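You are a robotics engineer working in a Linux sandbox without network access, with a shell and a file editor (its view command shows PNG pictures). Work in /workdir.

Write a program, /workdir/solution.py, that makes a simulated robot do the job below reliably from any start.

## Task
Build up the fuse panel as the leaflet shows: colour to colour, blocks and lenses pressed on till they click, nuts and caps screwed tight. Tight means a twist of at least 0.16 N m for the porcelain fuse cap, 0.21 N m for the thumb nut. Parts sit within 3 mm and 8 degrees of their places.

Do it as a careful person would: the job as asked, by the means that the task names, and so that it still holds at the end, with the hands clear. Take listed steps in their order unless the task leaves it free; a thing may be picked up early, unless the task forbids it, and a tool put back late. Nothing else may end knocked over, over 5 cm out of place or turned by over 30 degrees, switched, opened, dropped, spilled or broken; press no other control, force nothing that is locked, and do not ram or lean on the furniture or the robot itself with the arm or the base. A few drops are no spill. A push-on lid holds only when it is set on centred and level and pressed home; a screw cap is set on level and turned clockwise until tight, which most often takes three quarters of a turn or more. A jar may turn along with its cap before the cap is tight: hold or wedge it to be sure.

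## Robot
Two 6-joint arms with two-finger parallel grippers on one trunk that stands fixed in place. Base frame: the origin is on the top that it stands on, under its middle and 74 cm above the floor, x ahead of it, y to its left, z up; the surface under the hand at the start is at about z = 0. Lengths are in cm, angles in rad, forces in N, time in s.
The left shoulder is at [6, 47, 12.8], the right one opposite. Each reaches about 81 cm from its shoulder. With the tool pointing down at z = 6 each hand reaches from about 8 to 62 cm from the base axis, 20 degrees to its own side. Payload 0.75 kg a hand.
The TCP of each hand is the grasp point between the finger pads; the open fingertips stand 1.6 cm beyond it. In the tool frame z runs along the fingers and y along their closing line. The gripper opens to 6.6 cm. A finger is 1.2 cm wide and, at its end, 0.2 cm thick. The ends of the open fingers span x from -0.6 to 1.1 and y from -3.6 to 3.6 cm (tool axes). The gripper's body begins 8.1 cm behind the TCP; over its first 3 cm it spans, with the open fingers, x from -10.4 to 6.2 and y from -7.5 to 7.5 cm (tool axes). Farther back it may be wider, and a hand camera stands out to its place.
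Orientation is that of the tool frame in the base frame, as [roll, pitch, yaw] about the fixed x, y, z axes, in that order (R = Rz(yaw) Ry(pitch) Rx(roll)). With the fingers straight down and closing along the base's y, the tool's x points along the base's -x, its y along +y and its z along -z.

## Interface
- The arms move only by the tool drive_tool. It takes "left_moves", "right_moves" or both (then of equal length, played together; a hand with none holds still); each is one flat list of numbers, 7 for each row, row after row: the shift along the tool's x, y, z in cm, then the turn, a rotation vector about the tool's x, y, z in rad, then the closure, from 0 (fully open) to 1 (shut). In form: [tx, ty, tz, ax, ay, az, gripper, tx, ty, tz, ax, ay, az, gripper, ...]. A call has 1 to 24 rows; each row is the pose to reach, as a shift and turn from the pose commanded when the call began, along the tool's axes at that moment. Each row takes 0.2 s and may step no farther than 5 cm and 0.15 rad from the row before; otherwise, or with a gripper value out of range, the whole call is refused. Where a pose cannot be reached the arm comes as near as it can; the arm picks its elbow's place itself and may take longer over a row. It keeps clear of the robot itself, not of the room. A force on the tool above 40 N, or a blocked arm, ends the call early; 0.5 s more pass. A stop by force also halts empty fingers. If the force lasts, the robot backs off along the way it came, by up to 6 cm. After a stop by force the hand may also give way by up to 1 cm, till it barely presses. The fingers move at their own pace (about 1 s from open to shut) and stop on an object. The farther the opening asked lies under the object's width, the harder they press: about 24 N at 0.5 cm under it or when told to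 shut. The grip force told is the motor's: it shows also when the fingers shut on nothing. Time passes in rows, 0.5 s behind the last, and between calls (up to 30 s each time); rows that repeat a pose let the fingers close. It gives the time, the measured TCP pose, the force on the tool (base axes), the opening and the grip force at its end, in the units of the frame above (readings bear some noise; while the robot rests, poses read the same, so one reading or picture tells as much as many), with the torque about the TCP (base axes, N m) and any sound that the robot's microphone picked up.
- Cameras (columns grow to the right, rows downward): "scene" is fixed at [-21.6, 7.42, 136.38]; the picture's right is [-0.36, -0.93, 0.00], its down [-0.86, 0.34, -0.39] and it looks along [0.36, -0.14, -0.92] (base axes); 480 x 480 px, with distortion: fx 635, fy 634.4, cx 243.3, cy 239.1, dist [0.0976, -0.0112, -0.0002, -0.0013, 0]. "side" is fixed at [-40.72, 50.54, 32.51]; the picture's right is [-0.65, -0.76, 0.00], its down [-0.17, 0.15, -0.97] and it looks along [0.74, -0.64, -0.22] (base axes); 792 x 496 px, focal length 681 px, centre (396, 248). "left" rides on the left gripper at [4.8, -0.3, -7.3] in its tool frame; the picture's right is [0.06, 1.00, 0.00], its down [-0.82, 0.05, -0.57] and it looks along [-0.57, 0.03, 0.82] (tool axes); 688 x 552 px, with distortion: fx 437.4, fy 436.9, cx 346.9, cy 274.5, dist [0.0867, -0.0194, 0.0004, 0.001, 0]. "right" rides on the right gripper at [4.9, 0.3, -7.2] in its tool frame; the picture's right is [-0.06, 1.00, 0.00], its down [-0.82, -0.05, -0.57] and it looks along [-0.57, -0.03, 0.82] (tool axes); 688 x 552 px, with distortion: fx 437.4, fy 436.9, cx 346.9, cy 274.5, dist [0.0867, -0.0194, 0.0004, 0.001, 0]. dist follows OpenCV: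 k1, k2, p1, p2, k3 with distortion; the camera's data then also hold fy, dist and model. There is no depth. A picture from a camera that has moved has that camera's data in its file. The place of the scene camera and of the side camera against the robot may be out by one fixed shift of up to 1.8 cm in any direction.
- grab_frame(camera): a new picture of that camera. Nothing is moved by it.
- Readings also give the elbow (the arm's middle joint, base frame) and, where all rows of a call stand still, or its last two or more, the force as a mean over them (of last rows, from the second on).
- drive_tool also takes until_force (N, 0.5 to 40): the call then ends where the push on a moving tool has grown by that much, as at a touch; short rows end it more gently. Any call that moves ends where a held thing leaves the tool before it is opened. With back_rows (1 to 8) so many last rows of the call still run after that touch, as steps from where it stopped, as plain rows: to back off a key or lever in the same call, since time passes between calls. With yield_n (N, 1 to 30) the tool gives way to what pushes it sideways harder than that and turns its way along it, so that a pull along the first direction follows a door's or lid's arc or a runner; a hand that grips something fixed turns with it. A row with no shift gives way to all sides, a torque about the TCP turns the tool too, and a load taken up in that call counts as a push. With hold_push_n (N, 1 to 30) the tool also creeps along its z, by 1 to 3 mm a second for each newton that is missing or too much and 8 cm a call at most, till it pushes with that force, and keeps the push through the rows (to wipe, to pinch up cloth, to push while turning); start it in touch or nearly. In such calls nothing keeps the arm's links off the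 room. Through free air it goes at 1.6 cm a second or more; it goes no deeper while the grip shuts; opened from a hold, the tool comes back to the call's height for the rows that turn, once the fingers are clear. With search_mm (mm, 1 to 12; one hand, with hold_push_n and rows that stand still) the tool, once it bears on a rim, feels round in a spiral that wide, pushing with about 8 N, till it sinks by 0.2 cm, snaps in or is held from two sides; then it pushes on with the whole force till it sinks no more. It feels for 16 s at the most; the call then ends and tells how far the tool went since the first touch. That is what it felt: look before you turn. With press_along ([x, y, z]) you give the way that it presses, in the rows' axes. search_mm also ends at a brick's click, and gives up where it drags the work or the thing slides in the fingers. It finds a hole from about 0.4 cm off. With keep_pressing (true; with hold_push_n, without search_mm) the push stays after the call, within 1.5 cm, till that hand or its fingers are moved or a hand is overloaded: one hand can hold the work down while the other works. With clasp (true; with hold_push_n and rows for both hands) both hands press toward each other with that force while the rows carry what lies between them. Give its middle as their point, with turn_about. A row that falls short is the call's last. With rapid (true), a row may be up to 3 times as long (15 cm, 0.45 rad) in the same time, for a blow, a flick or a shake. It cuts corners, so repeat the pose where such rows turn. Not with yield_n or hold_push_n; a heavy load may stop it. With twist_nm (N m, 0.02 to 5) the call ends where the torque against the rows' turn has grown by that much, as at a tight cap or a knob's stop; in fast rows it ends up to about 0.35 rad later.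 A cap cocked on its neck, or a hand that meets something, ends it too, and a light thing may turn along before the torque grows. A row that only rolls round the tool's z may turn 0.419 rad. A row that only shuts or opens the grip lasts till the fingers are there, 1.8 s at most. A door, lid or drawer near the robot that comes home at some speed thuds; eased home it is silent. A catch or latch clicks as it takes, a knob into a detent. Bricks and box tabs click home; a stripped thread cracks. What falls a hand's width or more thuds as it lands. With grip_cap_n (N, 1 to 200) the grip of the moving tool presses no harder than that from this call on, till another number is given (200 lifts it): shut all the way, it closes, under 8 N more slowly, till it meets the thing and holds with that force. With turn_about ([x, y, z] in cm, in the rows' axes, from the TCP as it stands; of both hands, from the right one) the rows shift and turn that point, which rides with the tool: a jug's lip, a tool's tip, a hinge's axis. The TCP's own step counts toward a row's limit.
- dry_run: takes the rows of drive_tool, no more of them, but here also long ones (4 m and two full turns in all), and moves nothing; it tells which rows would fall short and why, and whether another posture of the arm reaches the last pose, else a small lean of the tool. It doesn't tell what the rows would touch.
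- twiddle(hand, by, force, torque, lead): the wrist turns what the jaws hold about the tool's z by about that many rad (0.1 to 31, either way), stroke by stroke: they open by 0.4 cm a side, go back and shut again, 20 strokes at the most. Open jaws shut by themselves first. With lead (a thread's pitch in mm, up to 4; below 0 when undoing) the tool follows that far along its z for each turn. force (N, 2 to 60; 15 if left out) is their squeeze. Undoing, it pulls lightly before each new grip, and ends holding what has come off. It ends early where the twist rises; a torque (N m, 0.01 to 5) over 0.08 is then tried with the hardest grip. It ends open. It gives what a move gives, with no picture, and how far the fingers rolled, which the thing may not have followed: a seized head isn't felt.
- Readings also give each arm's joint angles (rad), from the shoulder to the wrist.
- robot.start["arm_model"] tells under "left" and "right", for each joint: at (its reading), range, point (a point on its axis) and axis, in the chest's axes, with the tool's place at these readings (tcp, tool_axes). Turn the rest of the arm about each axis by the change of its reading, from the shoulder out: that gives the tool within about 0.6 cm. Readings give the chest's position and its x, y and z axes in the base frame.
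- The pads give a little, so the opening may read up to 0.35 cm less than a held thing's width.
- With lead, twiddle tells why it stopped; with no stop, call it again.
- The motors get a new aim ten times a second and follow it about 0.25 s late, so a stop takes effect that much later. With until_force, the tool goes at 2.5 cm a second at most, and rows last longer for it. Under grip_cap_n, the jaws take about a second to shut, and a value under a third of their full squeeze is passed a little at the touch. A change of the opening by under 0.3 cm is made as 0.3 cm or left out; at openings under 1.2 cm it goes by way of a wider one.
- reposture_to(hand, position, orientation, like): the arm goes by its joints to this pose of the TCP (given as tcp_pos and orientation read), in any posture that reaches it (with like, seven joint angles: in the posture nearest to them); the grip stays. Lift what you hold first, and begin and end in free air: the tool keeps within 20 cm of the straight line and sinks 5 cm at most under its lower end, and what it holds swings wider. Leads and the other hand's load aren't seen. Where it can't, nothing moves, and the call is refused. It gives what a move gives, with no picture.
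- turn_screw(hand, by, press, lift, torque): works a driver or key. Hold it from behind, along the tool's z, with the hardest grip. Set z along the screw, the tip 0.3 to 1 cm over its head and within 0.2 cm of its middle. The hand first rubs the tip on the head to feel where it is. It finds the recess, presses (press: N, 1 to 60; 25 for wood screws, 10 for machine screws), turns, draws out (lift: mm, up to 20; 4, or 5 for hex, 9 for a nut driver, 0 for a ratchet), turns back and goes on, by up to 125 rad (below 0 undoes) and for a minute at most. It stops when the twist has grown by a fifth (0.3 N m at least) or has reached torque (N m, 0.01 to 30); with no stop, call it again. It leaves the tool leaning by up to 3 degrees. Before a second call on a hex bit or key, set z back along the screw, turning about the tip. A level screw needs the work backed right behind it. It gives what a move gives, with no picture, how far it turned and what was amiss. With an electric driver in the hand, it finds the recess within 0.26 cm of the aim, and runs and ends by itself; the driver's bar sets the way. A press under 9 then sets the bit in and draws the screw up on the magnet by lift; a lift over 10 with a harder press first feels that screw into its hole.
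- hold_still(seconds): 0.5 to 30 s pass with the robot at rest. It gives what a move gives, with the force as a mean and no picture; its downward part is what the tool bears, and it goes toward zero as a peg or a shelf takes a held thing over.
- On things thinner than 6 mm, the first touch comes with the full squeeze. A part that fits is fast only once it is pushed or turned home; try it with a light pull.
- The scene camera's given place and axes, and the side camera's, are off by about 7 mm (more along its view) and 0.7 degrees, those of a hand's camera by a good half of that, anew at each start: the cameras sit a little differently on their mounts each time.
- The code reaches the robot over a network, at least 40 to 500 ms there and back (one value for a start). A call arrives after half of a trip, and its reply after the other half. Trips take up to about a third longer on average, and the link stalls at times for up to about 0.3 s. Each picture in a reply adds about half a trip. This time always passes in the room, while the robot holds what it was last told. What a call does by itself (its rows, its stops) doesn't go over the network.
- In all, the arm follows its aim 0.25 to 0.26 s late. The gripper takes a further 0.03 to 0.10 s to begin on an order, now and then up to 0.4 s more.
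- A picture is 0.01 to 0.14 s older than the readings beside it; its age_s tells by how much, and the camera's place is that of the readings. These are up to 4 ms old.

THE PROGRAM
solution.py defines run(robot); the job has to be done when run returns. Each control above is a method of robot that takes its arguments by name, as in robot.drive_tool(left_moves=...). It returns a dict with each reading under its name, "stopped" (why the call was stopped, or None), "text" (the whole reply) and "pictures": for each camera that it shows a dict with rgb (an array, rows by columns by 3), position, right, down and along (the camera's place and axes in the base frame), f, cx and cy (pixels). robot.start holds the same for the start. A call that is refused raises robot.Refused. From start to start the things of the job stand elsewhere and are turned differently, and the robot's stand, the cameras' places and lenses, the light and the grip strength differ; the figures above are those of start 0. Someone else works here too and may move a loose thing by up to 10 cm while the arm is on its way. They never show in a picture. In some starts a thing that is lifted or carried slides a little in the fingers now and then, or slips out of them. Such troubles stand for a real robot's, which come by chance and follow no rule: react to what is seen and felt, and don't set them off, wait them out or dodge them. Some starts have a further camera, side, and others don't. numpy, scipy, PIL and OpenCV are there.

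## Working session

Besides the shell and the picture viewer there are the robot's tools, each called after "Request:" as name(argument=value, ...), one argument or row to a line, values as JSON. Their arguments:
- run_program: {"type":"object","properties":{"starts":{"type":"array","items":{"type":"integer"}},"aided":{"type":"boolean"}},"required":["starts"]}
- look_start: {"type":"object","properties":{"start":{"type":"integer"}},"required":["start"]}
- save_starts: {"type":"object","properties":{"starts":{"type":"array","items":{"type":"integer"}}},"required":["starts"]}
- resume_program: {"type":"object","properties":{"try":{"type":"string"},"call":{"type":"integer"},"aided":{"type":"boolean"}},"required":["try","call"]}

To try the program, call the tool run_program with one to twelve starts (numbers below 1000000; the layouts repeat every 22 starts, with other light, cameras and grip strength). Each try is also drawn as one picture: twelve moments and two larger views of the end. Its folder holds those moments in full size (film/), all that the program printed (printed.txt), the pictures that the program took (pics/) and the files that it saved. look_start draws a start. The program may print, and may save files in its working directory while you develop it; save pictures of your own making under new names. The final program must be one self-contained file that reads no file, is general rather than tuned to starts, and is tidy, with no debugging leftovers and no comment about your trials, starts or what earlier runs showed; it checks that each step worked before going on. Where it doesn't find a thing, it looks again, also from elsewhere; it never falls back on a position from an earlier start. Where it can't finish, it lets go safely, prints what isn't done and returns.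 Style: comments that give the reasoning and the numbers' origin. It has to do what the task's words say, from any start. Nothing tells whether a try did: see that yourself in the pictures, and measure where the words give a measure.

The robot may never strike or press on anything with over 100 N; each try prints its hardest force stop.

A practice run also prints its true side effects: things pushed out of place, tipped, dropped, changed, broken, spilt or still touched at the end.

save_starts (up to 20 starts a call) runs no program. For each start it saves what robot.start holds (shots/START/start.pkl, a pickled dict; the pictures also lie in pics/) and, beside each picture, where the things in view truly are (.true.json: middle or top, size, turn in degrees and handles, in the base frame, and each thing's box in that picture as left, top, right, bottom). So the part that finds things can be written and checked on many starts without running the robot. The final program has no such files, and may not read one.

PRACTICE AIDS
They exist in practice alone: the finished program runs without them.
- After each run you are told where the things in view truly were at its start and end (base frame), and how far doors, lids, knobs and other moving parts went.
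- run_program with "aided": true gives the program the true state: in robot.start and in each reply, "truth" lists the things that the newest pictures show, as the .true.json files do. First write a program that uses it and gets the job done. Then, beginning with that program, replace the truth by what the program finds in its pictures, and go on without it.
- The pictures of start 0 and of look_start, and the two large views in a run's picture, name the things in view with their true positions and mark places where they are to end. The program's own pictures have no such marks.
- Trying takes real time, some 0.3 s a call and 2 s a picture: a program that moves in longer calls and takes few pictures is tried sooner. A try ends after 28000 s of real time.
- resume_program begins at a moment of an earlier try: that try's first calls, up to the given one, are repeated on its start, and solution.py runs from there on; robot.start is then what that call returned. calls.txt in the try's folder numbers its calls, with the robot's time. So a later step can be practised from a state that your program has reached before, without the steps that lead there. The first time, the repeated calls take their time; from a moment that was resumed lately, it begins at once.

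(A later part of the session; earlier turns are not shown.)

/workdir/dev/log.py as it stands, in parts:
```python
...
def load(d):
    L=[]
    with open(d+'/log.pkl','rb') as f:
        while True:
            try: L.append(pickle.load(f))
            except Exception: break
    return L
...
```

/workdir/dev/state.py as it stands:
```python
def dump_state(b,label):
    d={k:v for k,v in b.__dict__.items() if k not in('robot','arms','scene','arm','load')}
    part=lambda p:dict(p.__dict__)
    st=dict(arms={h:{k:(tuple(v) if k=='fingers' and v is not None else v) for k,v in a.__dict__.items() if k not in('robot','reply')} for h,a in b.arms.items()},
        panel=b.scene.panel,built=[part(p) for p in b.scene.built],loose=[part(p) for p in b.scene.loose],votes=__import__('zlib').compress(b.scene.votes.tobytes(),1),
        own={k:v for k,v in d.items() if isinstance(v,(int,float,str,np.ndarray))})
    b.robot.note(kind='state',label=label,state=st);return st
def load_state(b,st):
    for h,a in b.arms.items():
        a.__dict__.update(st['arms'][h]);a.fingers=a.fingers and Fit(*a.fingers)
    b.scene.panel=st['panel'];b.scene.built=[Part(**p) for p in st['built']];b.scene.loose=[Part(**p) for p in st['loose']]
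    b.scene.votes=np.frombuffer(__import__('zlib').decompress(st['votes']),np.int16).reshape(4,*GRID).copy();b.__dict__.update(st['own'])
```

View /workdir/v/m1.png

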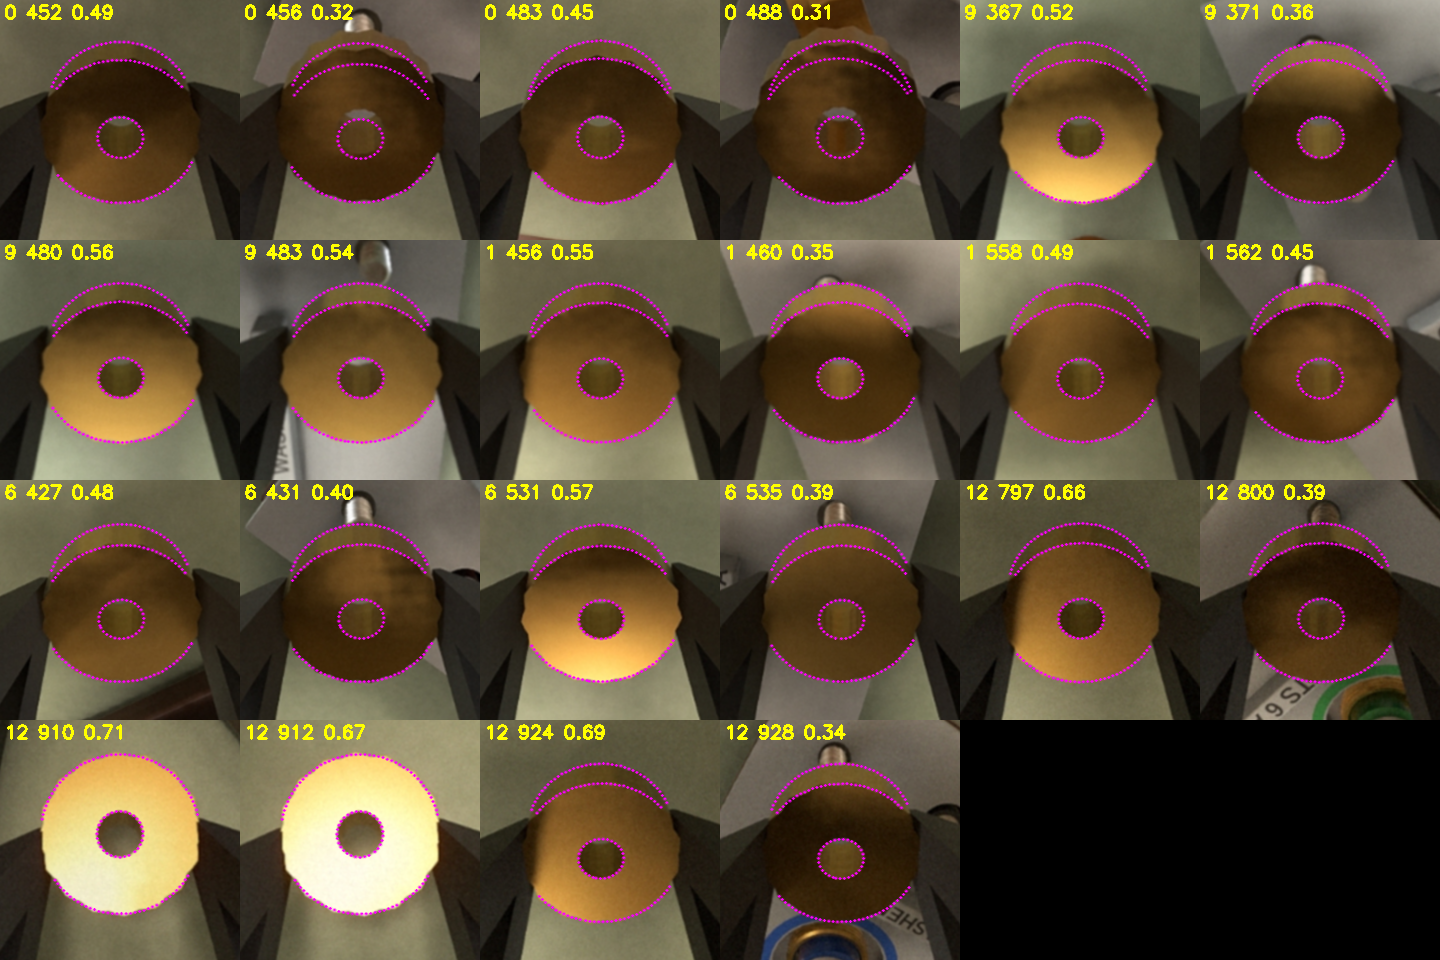

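```bash
cd /workdir/dev; for s in 9 1; do echo "#### $s"; awk '/@@ install \(.nut/{p=1} /@@ job \(.lens/{p=0} p' /tmp/s$s.txt | sed 's/F \[[^]]*\]//; s/tilt [0-9.]* q6/q6/' | cut -c1-210; done
```

```text
#### 9
368 @@ install ('nut', 'brass') call 368 t 701.0
371 refit [ 0.39 -0.01 1.86] [0.05 0.18 0.05] 0.36 w 2.85
371 aim [ 0.56 -0.25 0.6 -0.19 0.09 -0.08] 0.83 231
372 slide 0.30 {'until_force': 12} part [-10.68 -4.09 6.45] q6 -1.862  tw 0.027 w 2.85/33 
373 slide part [-10.71 -4.41 6.25] q6 -1.868  tw 0.032 w 2.85/32 
374 settle 0.05 part [-10.82 -4.22 6.23] q6 -1.864  tw -0.015 w 2.85/33 
375 slide 0.20 {'until_force': 8} part [-11.02 -4.41 5.94] q6 -1.864  tw -0.033 w 2.82/33 STOP 3 force
376 press 9.00 {'search_mm': 4} part [-10.74 -4.23 5.01] q6 -1.841  tw -0.067 w 2.69/33 the right tool went since the first touch: [-0.2, -0.11, -0.92] | STOP 5 (right hand): it sank and bears again, or is held
378 stroke part [-10.69 -4.27 4.88] q6 2.765  tw 0.013 w 2.69/33 [(([-0.07, -0.05]), 0, [5.1, 6.6])]
386 hold tips [-10.45 -4.06 4.73] q6 -2.819  tw 0.063 w 2.69/33 
389 stroke tips [-10.59 -3.97 4.58] q6 2.813  tw 0.069 w 2.69/33 [(([-0.07, -0.05]), 0, [4.9, 6.4])]
398 hold tips [-10.46 -4.08 4.61] q6 -2.829  tw -0.051 w 2.78/33 
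401 stroke tips [-10.62 -4.08 4.45] q6 2.826  tw 0.050 w 2.69/32 [(([-0.07, -0.05]), 0, [4.8, 6.3])]
410 hold tips [-10.55 -4.16 4.64] q6 -2.829  tw -0.039 w 2.85/33 
413 stroke tips [-10.64 -4.08 4.49] q6 2.819  tw 0.003 w 2.82/33 [(([ 0.03, -0.04]), 0, [4.7, 6.2])]
422 hold tips [-10.39 -4.03 4.66] q6 -2.831  tw -0.037 w 2.69/33 
425 stroke tips [-10.55 -3.89 4.49] q6 2.827  tw -0.016 w 2.69/33 [(([ 0.03, -0.04]), 0, [4.6, 6.1])]
433 hold tips [-10.42 -4.04 4.6 ] q6 -2.826  tw -0.085 w 2.78/33 
436 stroke tips [-10.59 -3.91 4.47] q6 2.822  tw 0.056 w 2.69/33 [(([ 0.03, -0.04]), 0, [4.5, 6.0])]
445 hold tips [-10.43 -4.04 4.54] q6 -2.826  tw 0.034 w 2.82/34 
448 stroke tips [-10.59 -3.94 4.42] q6 2.820  tw 0.065 w 2.69/32 [(([ 0.03, -0.04]), 0, [4.4, 5.9])]
457 hold tips [-10.38 -4. 4.62] q6 -2.824  tw -0.062 w 2.82/33 
458 stroke tips [-10.33 -4.09 4.6 ] q6 -2.618  tw -0.214 w 2.69/33 STOP 3 torque grew by the amount asked [(([ 0.03, -0.04]), 0, [4.4, 5.9])]
466 tighten True 0.27 0.26 0.31 0.34 0.39 0.37 0.33 0.45 tips [-10.27 -4.12 4.6 ] q6 -2.450  tw 0.453 w 2.69/33 
471 seated nut [ 0.11 -0.03 0.02] tilt 0.5 q 0.61 truth ([(([ 0.03, -0.04]), 0, [4.4, 5.9])], [19.7, -24.3], 171.0)
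472 @@ job ('nut', 'brass') call 472 t 980.9
472 choose brass nut cost 0.0 right tilt 0 None
475 inspect right brass nut [ 31.76 -49.23 0.85] 0.88 -> (([-0.14, 0. , 0.03]), '0.97 up 1.0')
480 refit [ 0.22 -0.01 1.92] [ 0.16 -0.88 -0.96] 0.56 w 2.85
481 @@ install ('nut', 'brass') call 481 t 997.7
483 refit [ 0.23 -0.01 1.92] [0.1 0.03 0.3 ] 0.54 w 2.85
483 aim [-2.25 0.97 0.73 -0.08 -0.18 0.5 ] 0.78 337
484 slide 0.30 {'until_force': 12} part [10.84 -4.19 6.17] q6 1.576  tw 0.010 w 2.85/32 
484 settle 0.05 part [10.84 -4.19 6.17] q6 1.576  tw 0.010 w 2.85/32 
485 slide 0.20 {'until_force': 8} part [10.81 -4.28 5.09] q6 1.560  tw -0.019 w 2.69/33 STOP 5 force
486 stroke part [10.66 -4.5 5.07] q6 2.855  tw 0.018 w 2.69/32 [(([0.08, 0.05]), 0, [5.1, 6.6])]
495 hold tips [10.76 -3.71 4.66] q6 -2.822  tw -0.009 w 2.88/34 
497 stroke tips [10.01 -4.45 4.36] q6 1.326  tw -0.145 w 2.53/33 STOP 16 torque grew by the amount asked [(([-0.02, 0.04]), 0, [5.1, 6.6])]
527 tighten True 0.17 0.19 0.16 0.14 0.19 0.12 0.16 0.18 0.22 0.20 0.25 0.26 0.23 0.25 0.30 0.27 0.31 0.28 0.38 0.28 0.29 0.28 0.30 0.28 0.34 0.37 0.33 0.36 0.35 0.46 tips [10.03 -4.02 4.34] q6 2.053  tw 0.464 
532 seated nut [-0.15 -0.07 0.64] tilt 0.2 q 0.59 truth ([(([-0.02, 0.04]), 0, [5.0, 6.5])], [19.6, -24.3], 171.0)
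#### 1
457 @@ install ('nut', 'brass') call 457 t 926.6
460 refit [ 0.39 -0.02 1.95] [ 0.03 0.02 -0.24] 0.36 w 2.90
460 aim [ 0.46 -0.17 0.56 -0.26 -0.09 -0.13] 0.79 259
461 slide 0.30 {'until_force': 12} part [-10.87 -4.23 6.48] q6 -1.749  tw 0.004 w 2.90/33 
464 settle 0.05 part [-10.78 -4.22 6.47] q6 -1.754  tw -0.011 w 2.90/33 
465 slide 0.20 {'until_force': 8} part [-10.78 -4.28 5.09] q6 -1.754  tw -0.020 w 2.90/34 STOP 5 force
467 stroke part [-10.75 -4.31 4.99] q6 2.798  tw 0.026 w 2.90/33 [(([ 0.04, -0.03]), 0, [5.1, 6.6])]
475 hold tips [-10.53 -3.99 4.67] q6 -2.822  tw -0.017 w 2.85/33 
478 stroke tips [-10.72 -3.93 4.52] q6 2.819  tw 0.076 w 2.85/33 [(([ 0.04, -0.03]), 0, [4.9, 6.4])]
487 hold tips [-10.48 -3.93 4.6 ] q6 -2.824  tw 0.072 w 2.70/33 
490 stroke tips [-10.75 -3.82 4.46] q6 2.833  tw 0.018 w 2.67/33 [(([ 0.04, -0.03]), 0, [4.8, 6.3])]
498 hold tips [-10.47 -3.97 4.67] q6 -2.826  tw 0.029 w 2.67/33 
501 stroke tips [-10.75 -3.85 4.53] q6 2.827  tw 0.082 w 2.67/33 [(([ 0.04, -0.03]), 0, [4.7, 6.2])]
509 hold tips [-10.53 -3.98 4.61] q6 -2.826  tw -0.022 w 2.80/33 
512 stroke tips [-10.76 -3.9 4.45] q6 2.819  tw 0.063 w 2.67/33 [(([ 0.04, -0.03]), 0, [4.6, 6.1])]
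520 hold tips [-10.56 -4.03 4.63] q6 -2.822  tw -0.003 w 2.80/32 
523 stroke tips [-10.75 -4. 4.49] q6 2.827  tw 0.036 w 2.67/33 [(([ 0.04, -0.03]), 0, [4.5, 6.0])]
532 hold tips [-10.46 -3.95 4.73] q6 -2.826  tw 0.009 w 2.77/33 
535 stroke tips [-10.79 -3.86 4.57] q6 2.716  tw -0.416 w 2.67/33 STOP 8 torque grew by the amount asked [(([ 0.04, -0.03]), 0, [4.4, 5.9])]
542 hold tips [-11.13 -4.21 4.55] q6 1.325  tw -0.106 w 2.83/33 
545 tighten True 0.33 0.37 0.50 tips [-11.13 -4.2 4.54] q6 1.370  tw 0.500 w 2.83/33 
550 seated nut [ 0.03 -0.06 -0.03] tilt 0.2 q 0.53 truth ([(([ 0.04, -0.03]), 0, [4.4, 5.9])], [14.9, -18.2], 168.0)
551 @@ job ('nut', 'brass') call 551 t 1188.3
551 choose brass nut cost 0.0 right tilt 0 None
553 inspect right brass nut [30.54 -2.73 0.85] 0.94 -> (([-0.06, 0.07, -0. ]), '0.98 up 1.0')
558 refit [ 0.37 -0.01 2.03] [-0.34 0.21 0.46] 0.49 w 2.85
559 @@ install ('nut', 'brass') call 559 t 1202.8
562 refit [ 0.37 -0.01 2.03] [-0.02 0.08 -0.18] 0.45 w 2.85
562 aim [-1.55 0.28 0.73 -0.04 -0.04 0.09] 0.84 160
563 slide 0.30 {'until_force': 12} part [10.79 -4.31 6.4 ] q6 -2.419  tw -0.039 w 2.85/33 
565 settle 0.05 part [10.83 -4.22 6.42] q6 -2.416  tw -0.068 w 2.85/33 
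566 slide 0.20 {'until_force': 8} part [10.68 -4.33 5.06] q6 -2.419  tw -0.026 w 2.85/33 STOP 5 force
569 stroke part [10.67 -4.32 5.01] q6 -0.761  tw 0.058 w 2.85/33 [(([-0. , 0.05]), 0, [5.1, 6.6])]
576 hold tips [10.91 -4.43 4.43] q6 -0.717  tw 0.096 w 2.70/33 
578 stroke tips [10.91 -4.43 4.44] q6 -0.717  tw 0.055 w 2.70/33 [(([-0. , 0.05]), 0, [5.1, 6.6])]
585 hold tips [10.93 -4.42 4.47] q6 -0.654  tw 0.112 w 2.67/33 
587 stroke tips [10.94 -4.41 4.47] q6 -0.654  tw 0.115 w 2.67/33 [(([-0. , 0.05]), 0, [5.1, 6.6])]
594 hold tips [10.71 -4.31 4.54] q6 -0.154  tw 0.044 w 2.73/33 
596 stroke tips [10.68 -4.22 4.38] q6 2.798  tw 0.032 w 2.70/33 [(([-0. , 0.05]), 0, [5.0, 6.5])]
604 hold tips [10.84 -4.52 4.56] q6 -0.147  tw -0.018 w 2.88/33 
606 stroke tips [10.57 -3.98 4.41] q6 2.812  tw 0.074 w 2.75/33 [(([0.1 , 0.08]), 0, [5.0, 6.5])]
613 hold tips [10.8 -4.46 4.57] q6 -0.147  tw 0.008 w 2.80/33 
615 stroke tips [10.49 -3.88 4.47] q6 2.826  tw 0.082 w 2.67/33 [(([-0. , 0.05]), 0, [4.9, 6.4])]
620 hold tips [10.78 -4.46 4.61] q6 -0.143  tw 0.014 w 2.80/33 
622 stroke tips [10.59 -4.03 4.5 ] q6 2.817  tw 0.087 w 2.75/33 [(([-0. , 0.05]), 0, [4.9, 6.4])]
630 hold tips [10.84 -4.57 4.61] q6 -0.148  tw -0.006 w 2.85/33 
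632 stroke tips [10.52 -3.96 4.54] q6 2.817  tw 0.077 w 2.85/33 [(([-0. , 0.05]), 0, [4.8, 6.3])]
639 hold tips [10.84 -4.55 4.59] q6 -0.133  tw 0.037 w 2.88/33 
641 stroke tips [10.53 -3.96 4.52] q6 2.805  tw 0.044 w 2.88/33 [(([-0. , 0.05]), 0, [4.8, 6.3])]
647 hold tips [10.81 -4.51 4.56] q6 -0.138  tw 0.036 w 2.80/33 
649 stroke tips [10.52 -3.95 4.47] q6 2.805  tw 0.060 w 2.67/33 [(([-0. , 0.05]), 0, [4.7, 6.2])]
657 hold tips [10.83 -4.5 4.57] q6 -0.147  tw 0.021 w 2.88/33 
659 stroke tips [10.57 -4.01 4.49] q6 2.819  tw 0.026 w 2.88/33 [(([-0. , 0.05]), 0, [4.6, 6.1])]
667 hold tips [10.8 -4.56 4.59] q6 -0.148  tw -0.035 w 2.90/33 
669 stroke tips [10.54 -3.97 4.52] q6 2.815  tw 0.011 w 2.90/33 [(([-0. , 0.05]), 0, [4.6, 6.1])]
677 hold tips [10.83 -4.59 4.7 ] q6 -0.145  tw 0.015 w 2.70/33 
679 stroke tips [10.51 -3.93 4.61] q6 2.820  tw 0.052 w 2.67/33 [(([0.1 , 0.08]), 0, [4.5, 6.0])]
687 hold tips [10.8 -4.47 4.6 ] q6 -0.148  tw -0.028 w 2.85/33 
689 stroke tips [10.59 -4.07 4.49] q6 2.806  tw 0.076 w 2.83/32 [(([0.1 , 0.08]), 0, [4.5, 6.0])]
697 hold tips [10.83 -4.57 4.58] q6 -0.148  tw -0.005 w 2.90/33 
699 stroke tips [10.55 -3.96 4.52] q6 2.819  tw 0.082 w 2.90/33 [(([0.1 , 0.08]), 0, [4.4, 5.9])]
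707 hold tips [10.75 -4.34 4.52] q6 -0.143  tw -0.001 w 2.88/33 
708 stroke tips [10.71 -4.41 4.5 ] q6 0.284  tw -0.223 w 2.85/33 STOP 5 torque grew by the amount asked [(([0.1 , 0.08]), 0, [4.4, 5.9])]
725 tighten True 0.15 0.18 0.19 -0.04 -0.01 0.06 0.01 0.06 0.10 0.27 0.30 0.19 0.28 0.30 0.30 0.41 0.40 tips [10.68 -4.32 4.5 ] q6 0.670  tw 0.395 w 2.67/33 
730 seated nut [-0.1 -0.02 -0.03] tilt 0.4 q 0.61 truth ([(([0.1 , 0.08]), 0, [4.4, 5.9])], [14.9, -18.2], 168.0)
```

```bash
cd /workdir/dev; for s in 0 9 1 6 12; do echo "#### $s"; grep -E " seated " /tmp/s$s.txt | sed 's/truth (\[(//; s/)\], \[.*//' | cut -c1-150; done; grep -B3 -A12 "install ('block', 'green')" /tmp/s0.txt | cut -c1-220
```

```text
#### 0
138 seated block [-0.04 -0.11 0.13] tilt 1.3 q 0.70 ([-0. , -0.05]), 0, [1.5, 3.6]
182 seated block [ 0.27 -0.54 0.16] tilt 1.1 q 0.67 ([-0.08, -0.06]), 0, [1.6, 3.7]
219 seated ring [ 0.08 -0.09 0.01] tilt 0.5 q 0.53 ([ 0.02, -0.05]), 0, [3.1, 4.9]
255 seated ring [-0.12 0. 0.06] tilt 0.8 q 0.55 ([-0.16, -0. ]), 0, [3.1, 4.9]
276 seated ring [-0.02 0.05 0.08] tilt 0.9 q 0.61 ([-0.04, 0.07]), 0, [3.1, 4.9]
332 seated cartridge [-0. -0.02 0.01] tilt 0.8 q 0.67 ([-0.08, -0.06]), 0, [3.5, 8.3]
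375 seated cartridge [0.1 0.06 0.1 ] tilt 0.4 q 0.71 ([0.03, 0.11]), 1, [3.5, 8.3]
418 seated cartridge [ 0.48 -0.03 -0.14] tilt 2.4 q 0.33 ([-0.25, 0.16]), 12, [3.5, 8.8]
442 seated cover [0.05 0.05 0.01] tilt 0.6 q 0.73 ([-0.01, 0.1 ]), 0, [4.0, 5.7]
507 seated nut [-0.06 0.1 -0.12] tilt 1.0 q 0.20 ([1.07, 1.84]), 42, [3.7, 7.4]
#### 9
136 seated block [0.01 0.14 0.1 ] tilt 1.3 q 0.67 ([-0.05, 0.04]), 0, [1.5, 3.6]
176 seated block [-0. 0.15 0.14] tilt 1.0 q 0.65 ([-0.08, 0.01]), 0, [1.5, 3.6]
216 seated ring [ 0.01 0. -0.01] tilt 0.4 q 0.59 ([-0.05, 0.01]), 0, [3.1, 4.9]
237 seated ring [-0.04 0.07 0.06] tilt 0.7 q 0.51 ([-0.07, 0.03]), 0, [3.1, 4.9]
261 seated ring [0.05 0.14 0.08] tilt 0.4 q 0.53 ([-0.01, 0.15]), 0, [3.1, 4.9]
284 seated cartridge [-0.01 0.05 0.19] tilt 1.0 q 0.69 ([-0.05, 0.01]), 0, [3.5, 8.3]
312 seated cartridge [ 0.03 0.13 -0.56] tilt 1.6 q 0.24 ([-0.13, -0.29]), 12, [3.5, 8.7]
338 seated cartridge [0.06 0.05 0.53] tilt 5.9 q 0.39 ([-0.05, -0.26]), 11, [3.5, 8.8]
359 seated cover [-0.03 -0.01 -0.01] tilt 0.5 q 0.72 ([-0.1 , -0.02]), 0, [4.0, 5.7]
471 seated nut [ 0.11 -0.03 0.02] tilt 0.5 q 0.61 ([ 0.03, -0.04]), 0, [4.4, 5.9]
532 seated nut [-0.15 -0.07 0.64] tilt 0.2 q 0.59 ([-0.02, 0.04]), 0, [5.0, 6.5]
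558 seated lens [-0.21 0.03 0.09] tilt 0.4 q 0.74 ([-0.03, 0.03]), 0, [4.5, 6.6]
581 seated lens [-0.11 -0.01 -0.05] tilt 0.2 q 0.73 ([-0.05, 0.04]), 0, [4.5, 6.6]
617 seated lens [-0.03 -0.04 -0.02] tilt 0.7 q 0.68 ([-0.07, 0.05]), 0, [4.5, 6.6]
#### 1
147 seated block [0.01 0.05 0.2 ] tilt 1.5 q 0.67 ([ 0.04, -0.08]), 0, [1.5, 3.6]
200 seated block [-0.01 0.13 0.16] tilt 1.2 q 0.65 ([-0., 0.]), 0, [1.5, 3.6]
222 seated ring [-0.04 -0.02 0.01] tilt 0.7 q 0.56 ([-0.05, -0.1 ]), 0, [3.1, 4.9]
260 seated ring [0.01 0.06 0.05] tilt 0.4 q 0.52 ([ 0. , -0.14]), 0, [3.1, 4.9]
306 seated ring [-0.09 0.11 0. ] tilt 0.3 q 0.52 ([-0.08, -0. ]), 0, [3.1, 4.9]
327 seated cartridge [-0.01 0.04 0.17] tilt 0.8 q 0.68 ([0.03, 0.02]), 0, [3.5, 8.3]
382 seated cartridge [-0.03 -0.03 0.24] tilt 5.6 q 0.67 ([-0.09, -0.16]), 7, [3.6, 8.7]
426 seated cartridge [ 0.19 0.39 -0.07] tilt 1.1 q 0.33 ([-0.02, -0.29]), 13, [3.5, 8.8]
448 seated cover [-0.06 -0.11 -0.01] tilt 0.4 q 0.70 ([0., 0.]), 0, [4.0, 5.7]
550 seated nut [ 0.03 -0.06 -0.03] tilt 0.2 q 0.53 ([ 0.04, -0.03]), 0, [4.4, 5.9]
730 seated nut [-0.1 -0.02 -0.03] tilt 0.4 q 0.61 ([0.1 , 0.08]), 0, [4.4, 5.9]
754 seated lens [-0.21 0.01 -0.01] tilt 0.7 q 0.74 ([ 0.04, -0.04]), 0, [4.5, 6.6]
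781 seated lens [-0.12 0. -0.42] tilt 0.7 q 0.42 ([0.07, 0.02]), 0, [4.5, 6.6]
809 seated lens [-0.01 -0.09 -0.02] tilt 0.5 q 0.71 ([0. , 0.06]), 0, [4.5, 6.6]
888 seated cap [-0.1 -0.1 0.1] tilt 0.7 q 0.84 truth ([], [14.9, -18.2], 168.0)
976 seated cap [-0.15 -0.07 0.14] tilt 0.6 q 0.82 truth ([], [14.9, -18.2], 168.0)
1062 seated cap [-0.14 -0.11 0.05] tilt 0.9 q 0.83 ([0.01, 0.02]), 0, [3.1, 8.9]
#### 6
154 seated block [0.05 0.12 0.1 ] tilt 1.2 q 0.69 ([-0.05, 0.01]), 0, [1.5, 3.6]
193 seated block [-0.02 -0.12 0.11] tilt 1.2 q 0.71 ([-0.04, -0.11]), 0, [1.5, 3.6]
228 seated ring [ 0.05 -0.05 0.05] tilt 0.2 q 0.57 ([-0.05, -0.01]), 0, [3.1, 4.9]
251 seated ring [ 0.02 -0.05 0.03] tilt 0.2 q 0.58 ([-0.05, -0.1 ]), 0, [3.1, 4.9]
289 seated ring [ 0.04 -0.04 0.05] tilt 0.1 q 0.61 ([-0.05, -0.09]), 0, [3.1, 4.9]
328 seated cartridge [0.1 0. 0.31] tilt 6.0 q 0.73 ([-0.15, -0.02]), 7, [3.7, 8.8]
352 seated cartridge [-0. -0.04 0.15] tilt 2.3 q 0.72 ([-0.15, -0. ]), 3, [3.5, 8.4]
398 seated cartridge [ 0.02 -0.04 -0.45] tilt 1.3 q 0.28 ([-0.45, 0.11]), 17, [3.7, 9.0]
419 seated cover [-0.13 0.12 -0.03] tilt 0.7 q 0.74 ([-0.1, 0.1]), 0, [4.0, 5.7]
522 seated nut [-0.03 -0.08 -0.02] tilt 0.2 q 0.70 ([-0.03, 0.01]), 0, [4.4, 5.9]
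624 seated nut [-0.04 -0.01 0.09] tilt 0.4 q 0.72 ([-0.02, -0.01]), 0, [4.4, 5.9]
646 seated lens [-0.09 0.13 -0.01] tilt 0.5 q 0.82 ([-0.03, -0.01]), 0, [4.5, 6.6]
669 seated lens [-0.01 0.05 0.08] tilt 0.2 q 0.82 ([-0.03, -0. ]), 0, [4.5, 6.6]
696 seated lens [0.02 0.01 0.08] tilt 0.2 q 0.82 ([-0.03, 0.01]), 0, [4.5, 6.6]
801 seated cap [-0.01 0.14 0.1 ] tilt 0.6 q 0.78 truth ([], [23.4, -10.7], -91.0)
881 seated cap [-0.04 0.11 0.07] tilt 0.7 q 0.80 ([0.05, 0. ]), 0, [3.1, 8.9]
#### 12
163 seated block [-0. -0.14 0.16] tilt 0.9 q 0.72 ([ 0.01, -0.06]), 0, [1.5, 3.6]
531 seated block [-0.05 -0.17 0.1 ] tilt 0.7 q 0.71 ([ 0.03, -0.02]), 0, [1.5, 3.6]
571 seated ring [ 0.02 -0.03 0.04] tilt 0.7 q 0.50 ([ 0.08, -0.01]), 0, [3.1, 4.9]
612 seated ring [-0.01 -0.01 0.07] tilt 0.6 q 0.55 ([0.03, 0.11]), 0, [3.1, 4.9]
647 seated ring [-0.04 -0.07 0.07] tilt 0.1 q 0.58 ([ 0.04, -0.07]), 0, [3.1, 4.9]
692 seated cartridge [-0.08 0.02 0.16] tilt 4.9 q 0.71 ([0.09, 0.09]), 6, [3.5, 8.5]
737 seated cartridge [-0.16 -0.08 -0.54] tilt 1.6 q 0.29 ([0.15, 0.3 ]), 12, [3.6, 8.8]
766 seated cartridge [ 0.09 -0.06 0.27] tilt 0.8 q 0.70 ([0.05, 0.03]), 0, [3.6, 8.4]
787 seated cover [ 0. -0.04 0.02] tilt 0.7 q 0.70 ([-0.01, -0.1 ]), 0, [4.0, 5.7]
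900 seated nut [-0.01 0.07 0. ] tilt 0.3 q 0.59 ([0. , 0.01]), 0, [4.4, 5.9]
1024 seated nut [ 0.04 0.13 -0.07] tilt 0.6 q 0.51 ([0.03, 0.05]), 0, [4.4, 5.9]
1051 seated lens [-0.03 -0.01 0.04] tilt 0.1 q 0.81 ([ 0.02, -0.05]), 0, [4.5, 6.6]
1076 seated lens [-0.03 0.01 0.04] tilt 0.1 q 0.82 ([ 0.06, -0.03]), 0, [4.5, 6.6]
1100 seated lens [0. 0.02 0.04] tilt 0.2 q 0.83 ([ 0.1 , -0.01]), 0, [4.5, 6.6]
1177 seated cap [-0.02 0.07 0.08] tilt 0.6 q 0.81 truth ([], [22.2, -27.3], 6.0)
1267 seated cap [-0.05 -0.02 0.06] tilt 0.2 q 0.79 truth ([], [22.2, -27.3], 6.0)
156 choose green block cost 0.0 right tilt 0 None
158 inspect right green block [ 7.53 -17.21 1.1 ] 0.98 -> (([ 0.17, -0.22, -0.08]), '0.93 up 1.0')
163 refit [ 0.4 -0.01 2.58] [-0.32 0.99 1.07] 0.57 w 1.40
164 @@ install ('block', 'green') call 164 t 326.6
166 refit [ 0.4 -0.01 2.55] [ 0.06 -0.24 -0.13] 0.53 w 1.40
166 aim [-1.64 0.29 -0.01 -0.21 0.09 -0.05] 0.87 314
167 slide 0.30 {'until_force': 12} part [10.7 2.91 2.5 ] tilt 0.4 q6 0.691 F [0.3, -0.2, 0.4] tw 0.032 w 1.40/24 
168 slide part [10.94 2.7 2.32] tilt 0.2 q6 0.695 F [0.9, 0.5, -0.7] tw 0.012 w 1.40/24 
172 settle 0.05 part [10.81 2.49 2.31] tilt 0.4 q6 0.689 F [2.1, 0.8, -0.5] tw -0.023 w 1.40/24 
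173 slide 0.20 {'until_force': 8} part [10.74 2.44 1.89] tilt 0.2 q6 0.705 F [0.7, 2.2, -0.6] tw 0.016 w 1.40/24 STOP 3 force
174 press 9.00 {'search_mm': 4} part [10.83 2.62 1.42] tilt 2.1 q6 0.695 F [8.2, 6.8, 8.6] tw 0.049 w 1.40/24 the right tool went since the first touch: [0.07, -0.17, -0.44]
175 press 11.00 1.60 part [10.83 2.61 1.41] tilt 2.4 q6 0.695 F [8.3, 6.2, 9.9] tw 0.039 w 1.40/24 
176 press 16.00 1.60 part [10.82 2.61 1.39] tilt 2.5 q6 0.695 F [5.6, 3.4, 17.7] tw 0.009 w 1.40/24 
177 press 21.00 1.60 part [10.76 2.67 1.3 ] tilt 2.7 q6 0.695 F [4.7, 5.0, 20.1] tw -0.026 w 1.40/24 heard: snap
178 press 1.50 part [11. 2.23 1.29] tilt 1.5 q6 0.698 F [5.7, 4.8, -0.2] tw -0.095 w 1.40/24 
179 set_opening 2.29 part [11.39 1.81 1.08] tilt 0.6 q6 0.695 F [2.2, 1.7, 1.0] tw -0.102 w 2.34/0 
```

```bash
cd /workdir/dev; for s in 0 9 6; do echo "#### $s"; awk '/@@ install \(.cartridge/{p=1} /@@ job/{p=0} p' /tmp/s$s.txt | grep -v -E "refit|aim|@@|settle|slide (0.30|part)" | sed 's/q6 [-0-9.]* //; s/tw [-0-9.]* //; s/the right tool went since the first touch//;s/(right hand).*//' | cut -c1-140; done
```

```text
#### 0
325 slide 0.20 {'until_force': 8} part [-6.64 3. 4.25] tilt 0.7 F [-0.1, -0.3, 5.3] w 1.96/24 
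326 press 11.00 1.60 part [-6.74 3.08 3.95] tilt 1.2 F [-0.1, -0.1, 10.2] w 1.96/24 
327 press 16.00 1.60 part [-6.78 3.11 3.48] tilt 1.7 F [-0.5, -2.0, 17.9] w 1.96/24 
328 press 1.50 part [-6.61 3. 3.5 ] tilt 1.0 F [-2.6, -4.5, 2.8] w 1.96/24 
329 set_opening 2.88 part [-6.48 2.91 3.16] tilt 0.4 F [-2.2, -3.7, 0.6] w 2.87/0 
332 seated cartridge [-0. -0.02 0.01] tilt 0.8 q 0.67 truth ([(([-0.08, -0.06]), 0, [3.5, 8.3])], [28.1, -14.9], -95.0)
366 slide 0.20 {'until_force': 8} part [-0.06 3.01 4.52] tilt 0.1 F [-1.7, -0.8, -0.8] w 1.96/24 STOP 5 force
367 press 9.00 {'search_mm': 4} part [0.05 3.04 3.95] tilt 2.3 F [-0.1, 4.3, 7.8] w 1.96/24 : [-0.18, -0.45, -0.53]
368 press 11.00 1.60 part [0.05 3.05 3.94] tilt 2.3 F [-1.7, 3.7, 11.1] w 1.96/24 
369 press 16.00 1.60 part [0.04 3.09 3.83] tilt 2.6 F [-1.6, 2.2, 17.7] w 1.96/24 
370 press 21.00 1.60 part [-0.05 3.16 3.42] tilt 3.0 F [-1.3, 1.5, 23.9] w 1.96/24 
371 press 1.50 part [0.2 2.99 3.47] tilt 1.9 F [-0.8, 3.4, 1.6] w 1.96/24 
372 set_opening 2.88 part [0.79 3.15 3.33] tilt 1.0 F [-0.6, 0.7, 1.8] w 2.87/0 
375 seated cartridge [0.1 0.06 0.1 ] tilt 0.4 q 0.71 truth ([(([0.03, 0.11]), 1, [3.5, 8.3])], [28.1, -14.9], -95.0)
410 slide 0.20 {'until_force': 8} part [6.58 3.02 4.22] tilt 0.6 F [-1.0, -0.5, 0.7] w 1.96/24 STOP 5 force
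411 press 11.00 1.60 part [6.35 3.24 4.09] tilt 1.0 F [-1.9, -0.1, 11.2] w 1.96/24 
412 press 16.00 1.60 part [6.05 3.38 3.74] tilt 1.6 F [-1.3, 0.1, 15.9] w 1.96/24 
413 press 21.00 1.60 part [5.74 3.57 3.56] tilt 2.6 F [-1.8, -1.0, 23.7] w 1.96/24 
414 press 1.50 part [6.06 3.33 3.58] tilt 1.5 F [-1.0, 1.3, 2.0] w 1.96/24 
415 set_opening 2.88 part [6.38 3.11 3.44] tilt 0.5 F [-0.9, -0.3, 1.1] w 2.87/0 
418 seated cartridge [ 0.48 -0.03 -0.14] tilt 2.4 q 0.33 truth ([(([-0.25, 0.16]), 12, [3.5, 8.8])], [28.1, -14.9], -95.0)
#### 9
276 slide 0.20 {'until_force': 8} part [-6.52 3.03 4.25] tilt 0.2 F [-0.4, -0.5, -2.6] w 1.92/33 STOP 4 force
277 press 11.00 1.60 part [-6.65 2.86 4. ] tilt 0.3 F [-2.4, -2.2, 11.4] w 1.92/34 
278 press 16.00 1.60 part [-6.67 2.86 3.75] tilt 0.3 F [-4.7, -3.2, 17.1] w 1.92/33 
279 press 21.00 1.60 part [-6.64 2.84 3.41] tilt 0.5 F [-4.3, -3.7, 20.8] w 1.92/33 
280 press 1.50 part [-6.53 3. 3.47] tilt 0.0 F [-2.2, -2.0, -0.6] w 1.92/33 
281 set_opening 2.88 part [-6.53 2.93 3.45] tilt 0.1 F [-1.0, 0.8, -0.1] w 2.94/0 
284 seated cartridge [-0.01 0.05 0.19] tilt 1.0 q 0.69 truth ([(([-0.05, 0.01]), 0, [3.5, 8.3])], [19.6, -24.3], 171.0)
304 slide 0.20 {'until_force': 8} part [-0. 3. 4.26] tilt 0.4 F [0.6, 1.1, -3.9] w 1.95/33 STOP 4 force
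305 press 11.00 1.60 part [-0.17 2.49 4.06] tilt 1.1 F [-0.2, -0.1, 12.7] w 1.95/32 
306 press 16.00 1.60 part [-0.21 2.35 3.79] tilt 1.4 F [-1.5, -1.3, 15.2] w 1.95/33 
307 press 21.00 1.60 part [-0.25 2.22 3.58] tilt 1.8 F [-3.6, -2.5, 22.9] w 1.95/33 
308 press 1.50 part [-0.14 2.52 3.64] tilt 1.0 F [0.0, 2.4, -2.0] w 1.95/33 
309 set_opening 2.88 part [-0.04 2.78 3.65] tilt 0.5 F [-0.9, 0.1, 0.5] w 2.94/0 
312 seated cartridge [ 0.03 0.13 -0.56] tilt 1.6 q 0.24 truth ([(([-0.13, -0.29]), 12, [3.5, 8.7])], [19.6, -24.3], 171.0)
330 slide 0.20 {'until_force': 8} part [6.59 3.09 4.34] tilt 0.4 F [0.2, 1.4, -2.8] w 1.95/33 STOP 3 force
331 press 11.00 1.60 part [6.44 2.56 4.07] tilt 1.0 F [-0.6, 1.2, 13.4] w 1.95/33 
332 press 16.00 1.60 part [6.39 2.49 4.01] tilt 1.2 F [-0.6, -0.7, 17.7] w 1.95/33 
333 press 21.00 1.60 part [6.24 2.12 3.59] tilt 2.1 F [0.4, -1.4, 25.4] w 1.95/33 
334 press 1.50 part [6.37 2.6 3.65] tilt 0.9 F [2.8, 3.2, -1.2] w 1.95/33 
335 set_opening 2.88 part [6.41 2.97 3.62] tilt 0.4 F [-0.6, 0.1, 1.1] w 2.94/0 
338 seated cartridge [0.06 0.05 0.53] tilt 5.9 q 0.39 truth ([(([-0.05, -0.26]), 11, [3.5, 8.8])], [19.6, -24.3], 171.0)
#### 6
321 slide 0.20 {'until_force': 8} part [-6.69 3.02 4.44] tilt 0.7 F [0.8, -0.6, 5.5] w 1.94/32 
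322 press 11.00 1.60 part [-6.89 3.07 4.02] tilt 1.4 F [-0.2, -0.9, 13.6] w 1.94/32 
323 press 16.00 1.60 part [-7.12 3.17 3.65] tilt 2.2 F [-1.1, -2.0, 15.8] w 1.94/32 
324 press 1.50 part [-6.95 3.1 3.68] tilt 1.5 F [-1.8, -3.3, 1.6] w 1.94/32 
325 set_opening 2.88 part [-6.93 3.08 3.57] tilt 1.3 F [-0.2, 0.6, 2.2] w 2.93/0 
328 seated cartridge [0.1 0. 0.31] tilt 6.0 q 0.73 truth ([(([-0.15, -0.02]), 7, [3.7, 8.8])], [23.4, -10.8], -91.0)
345 slide 0.20 {'until_force': 8} part [-0.01 2.93 4.23] tilt 0.5 F [-0.5, -1.3, -1.4] w 1.94/32 STOP 5 force
346 press 11.00 1.60 part [-0.26 3.07 4.08] tilt 0.8 F [-1.0, -3.0, 12.0] w 1.94/32 
347 press 16.00 1.60 part [-0.39 3.16 3.51] tilt 1.2 F [-1.0, -3.5, 17.4] w 1.94/32 
348 press 1.50 part [-0.23 3.07 3.53] tilt 0.7 F [-0.6, -2.1, 0.7] w 1.94/32 
349 set_opening 2.88 part [-0.16 3.02 3.42] tilt 0.3 F [-0.7, -3.0, 1.0] w 2.93/0 
352 seated cartridge [-0. -0.04 0.15] tilt 2.3 q 0.72 truth ([(([-0.15, -0. ]), 3, [3.5, 8.4])], [23.4, -10.8], -91.0)
389 slide 0.20 {'until_force': 8} part [6.48 3.01 4.44] tilt 0.2 F [0.6, -0.1, -1.8] w 1.94/32 STOP 4 force
390 press 11.00 1.60 part [6.14 3.24 4.2 ] tilt 1.3 F [-0.1, -0.9, 12.6] w 1.94/31 
391 press 16.00 1.60 part [5.99 3.33 4.12] tilt 1.8 F [-0.8, -1.9, 16.9] w 1.94/32 
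392 press 21.00 1.60 part [5.42 3.57 3.74] tilt 3.3 F [1.4, 0.6, 20.3] w 1.94/32 
393 press 26.00 1.60 part [5.23 3.71 3.59] tilt 3.9 F [-1.8, -1.1, 27.3] w 1.94/32 
394 press 1.50 part [5.82 3.38 3.65] tilt 2.0 F [2.0, 2.3, 1.4] w 1.94/32 
395 set_opening 2.88 part [6.1 3.15 3.55] tilt 1.0 F [0.7, 0.0, 1.9] w 2.93/0 
398 seated cartridge [ 0.02 -0.04 -0.45] tilt 1.3 q 0.28 truth ([(([-0.45, 0.11]), 17, [3.7, 9.0])], [23.4, -10.8], -91.0)
```

```bash
cd /workdir/dev; cat > j1.py <<'EOF'
from rp import *
import sys,glob,os
for d in sorted(glob.glob('../runs/0*')):
    if not os.path.exists(d+'/log.pkl'): continue
    L=load(d);prev=None
    for i,e in enumerate(L):
        r=e['r'];s=r.get('stopped') or ''
        if 'left the tool' in s or 'thud' in (r.get('heard') or '') or 'limit' in s or 'blocked' in s:
            h='left' if 'left_moves' in e['kw'] else 'right'
            print(d[8:],e['n'],'t %.0f'%r['clock'],h,prev and prev[h+'_tcp_pos'],r[h+'_tcp_pos'],'w',prev and prev[h+'_width'],r[h+'_width'],[k for k in e['kw'] if 'moves' not in k],len(e['kw'].get(h+'_moves',[]))//7,s[11:75],r.get('heard'))
        if 'left_width' in r: prev=r
EOF
python3 j1.py; grep -h " refit " /tmp/s*.txt | awk '{print}' | python3 -c "
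import sys,re
for l in sys.stdin:
    m=re.findall(r'\[([^]]*)\]',l);v=[float(x) for x in m[1].split()]
    if abs(v[0])>2 or abs(v[1])>2.5 or abs(v[2])>4: print(l.strip())"
```

```text
006_start0 436 t 824 right [41.54, -51.73, 1.83] [41.74, -51.59, 5.32] w 2.9 0.0 [] 3 row 3 (right hand): the held thing left the tool; the commanded  None
006_start0 444 t 834 right [24.24, -26.01, 8.02] [24.35, -25.91, 8.0] w 0.0 0.0 [] 3 row 3 (right hand): the force on the tool passed its limit at 49 None
006_start0 469 t 862 right [25.6, -8.44, 8.09] [25.65, -8.44, 7.97] w 1.89 1.85 [] 4 row 4 (right hand): the force on the tool passed its limit at 44 None
006_start0 493 t 894 right [25.07, -14.81, 7.9] [25.06, -14.76, 7.92] w 1.99 1.99 [] 3 row 3 (right hand): the force on the tool passed its limit at 42 None
006_start0 519 t 937 right [24.75, -21.12, 7.93] [24.75, -21.08, 7.97] w 1.85 1.85 [] 1 row 1 (right hand): the force on the tool passed its limit at 40 None
006_start0 522 t 940 right [24.84, -20.97, 7.91] [25.07, -20.54, 7.94] w 1.85 1.85 [] 4 row 4 (right hand): the force on the tool passed its limit at 48 None
006_start0 575 t 1222 right [32.54, -10.35, 9.04] [12.18, 6.88, 14.47] w 5.0 5.92 [] 20  thud
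006_start3 530 t 993 right [12.0, -18.17, 6.65] [11.98, -18.16, 6.24] w 1.97 1.85 ['hold_push_n'] 10 row 5 (right hand): the force on the tool passed its limit at 42 snap
008_start3 350 t 664 right [10.27, 7.3, 7.71] [17.93, -2.15, 13.33] w 1.97 0.0 [] 10 row 6 (right hand): the held thing left the tool; the commanded  None
008_start3 364 t 687 left [13.79, 5.32, 5.34] [13.66, 5.46, 10.62] w 1.94 0.0 [] 20 row 5 (left hand): the held thing left the tool; the commanded p None
008_start3 565 t 1025 right [12.11, -1.54, 6.44] [12.01, -1.4, 6.35] w 2.76 2.59 ['hold_push_n', 'twist_nm'] 5 row 5 (right hand): the held thing left the tool; the commanded  None
008_start3 566 t 1028 right [12.01, -1.4, 6.35] [12.28, -2.81, 7.23] w 2.59 2.59 [] 21 row 6 (right hand): the force on the tool passed its limit at 40 None
008_start3 567 t 1029 right [12.28, -2.81, 7.23] [12.59, -4.66, 6.65] w 2.59 2.59 [] 19 row 5 (right hand): the force on the tool passed its limit at 40 None
008_start3 568 t 1031 right [12.59, -4.66, 6.65] [13.35, -6.04, 7.29] w 2.59 2.59 [] 17 row 5 (right hand): the force on the tool passed its limit at 40 None
009_start3 146 t 1150 right [12.7, -1.22, 6.68] [13.86, -1.16, 6.66] w 2.62 0.0 [] 2 row 2 (right hand): the held thing left the tool; the commanded  None
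011_start0 302 t 584 right [15.58, -3.27, 4.3] [15.24, -3.26, 7.26] w 1.99 0.0 [] 6 row 6 (right hand): the held thing left the tool; the commanded  None
011_start6 716 t 1576 left [19.54, 13.43, 3.82] [20.1, 13.13, 3.88] w 5.9 5.9 [] 5 row 5 (left hand): the force on the tool passed its limit at 44  None
151 refit [ 1.1 -0.02 2. ] [-0.56 0.04 -4.22] 0.75 w 4.51
286 refit [1.91 0.02 5.11] [ 3.27 14.7 -0.82] 0.61 w 1.96
456 refit [-0.06 -0.03 2.61] [-3.87 5.49 1.56] 0.32 w 2.69
488 refit [ 0.47 -0.03 2.47] [-1.3 5.16 0.86] 0.31 w 2.69
274 refit [ 0.41 -0.07 1.59] [ 0.59 -2.56 -0.88] 0.47 w 2.33
915 refit [-2.19 -0.03 3.28] [1.59 1.47 4.09] 0.58 w 3.98
988 refit [ 3.36 -0.05 1.87] [ 0.32 -6.79 0.83] 0.70 w 4.05
1202 refit [-2.52 -0.02 2.97] [-2.57 0.26 0.31] 0.52 w 3.97
113  refit [ 1.16 -0.01  1.96] [-0.89  0.92 -4.04] 0.71 w 4.49
183 refit [0.39 0.01 3.21] [ 0.27 5.65 -0.28] 0.56 w 1.39
366 refit [0.2 0.02 3.98] [-0.46 2.95 0.44] 0.59 w 1.94
187 refit [0.22 0.01 2.14] [-3.05 5.2 -1.13] 0.60 w 2.34
```

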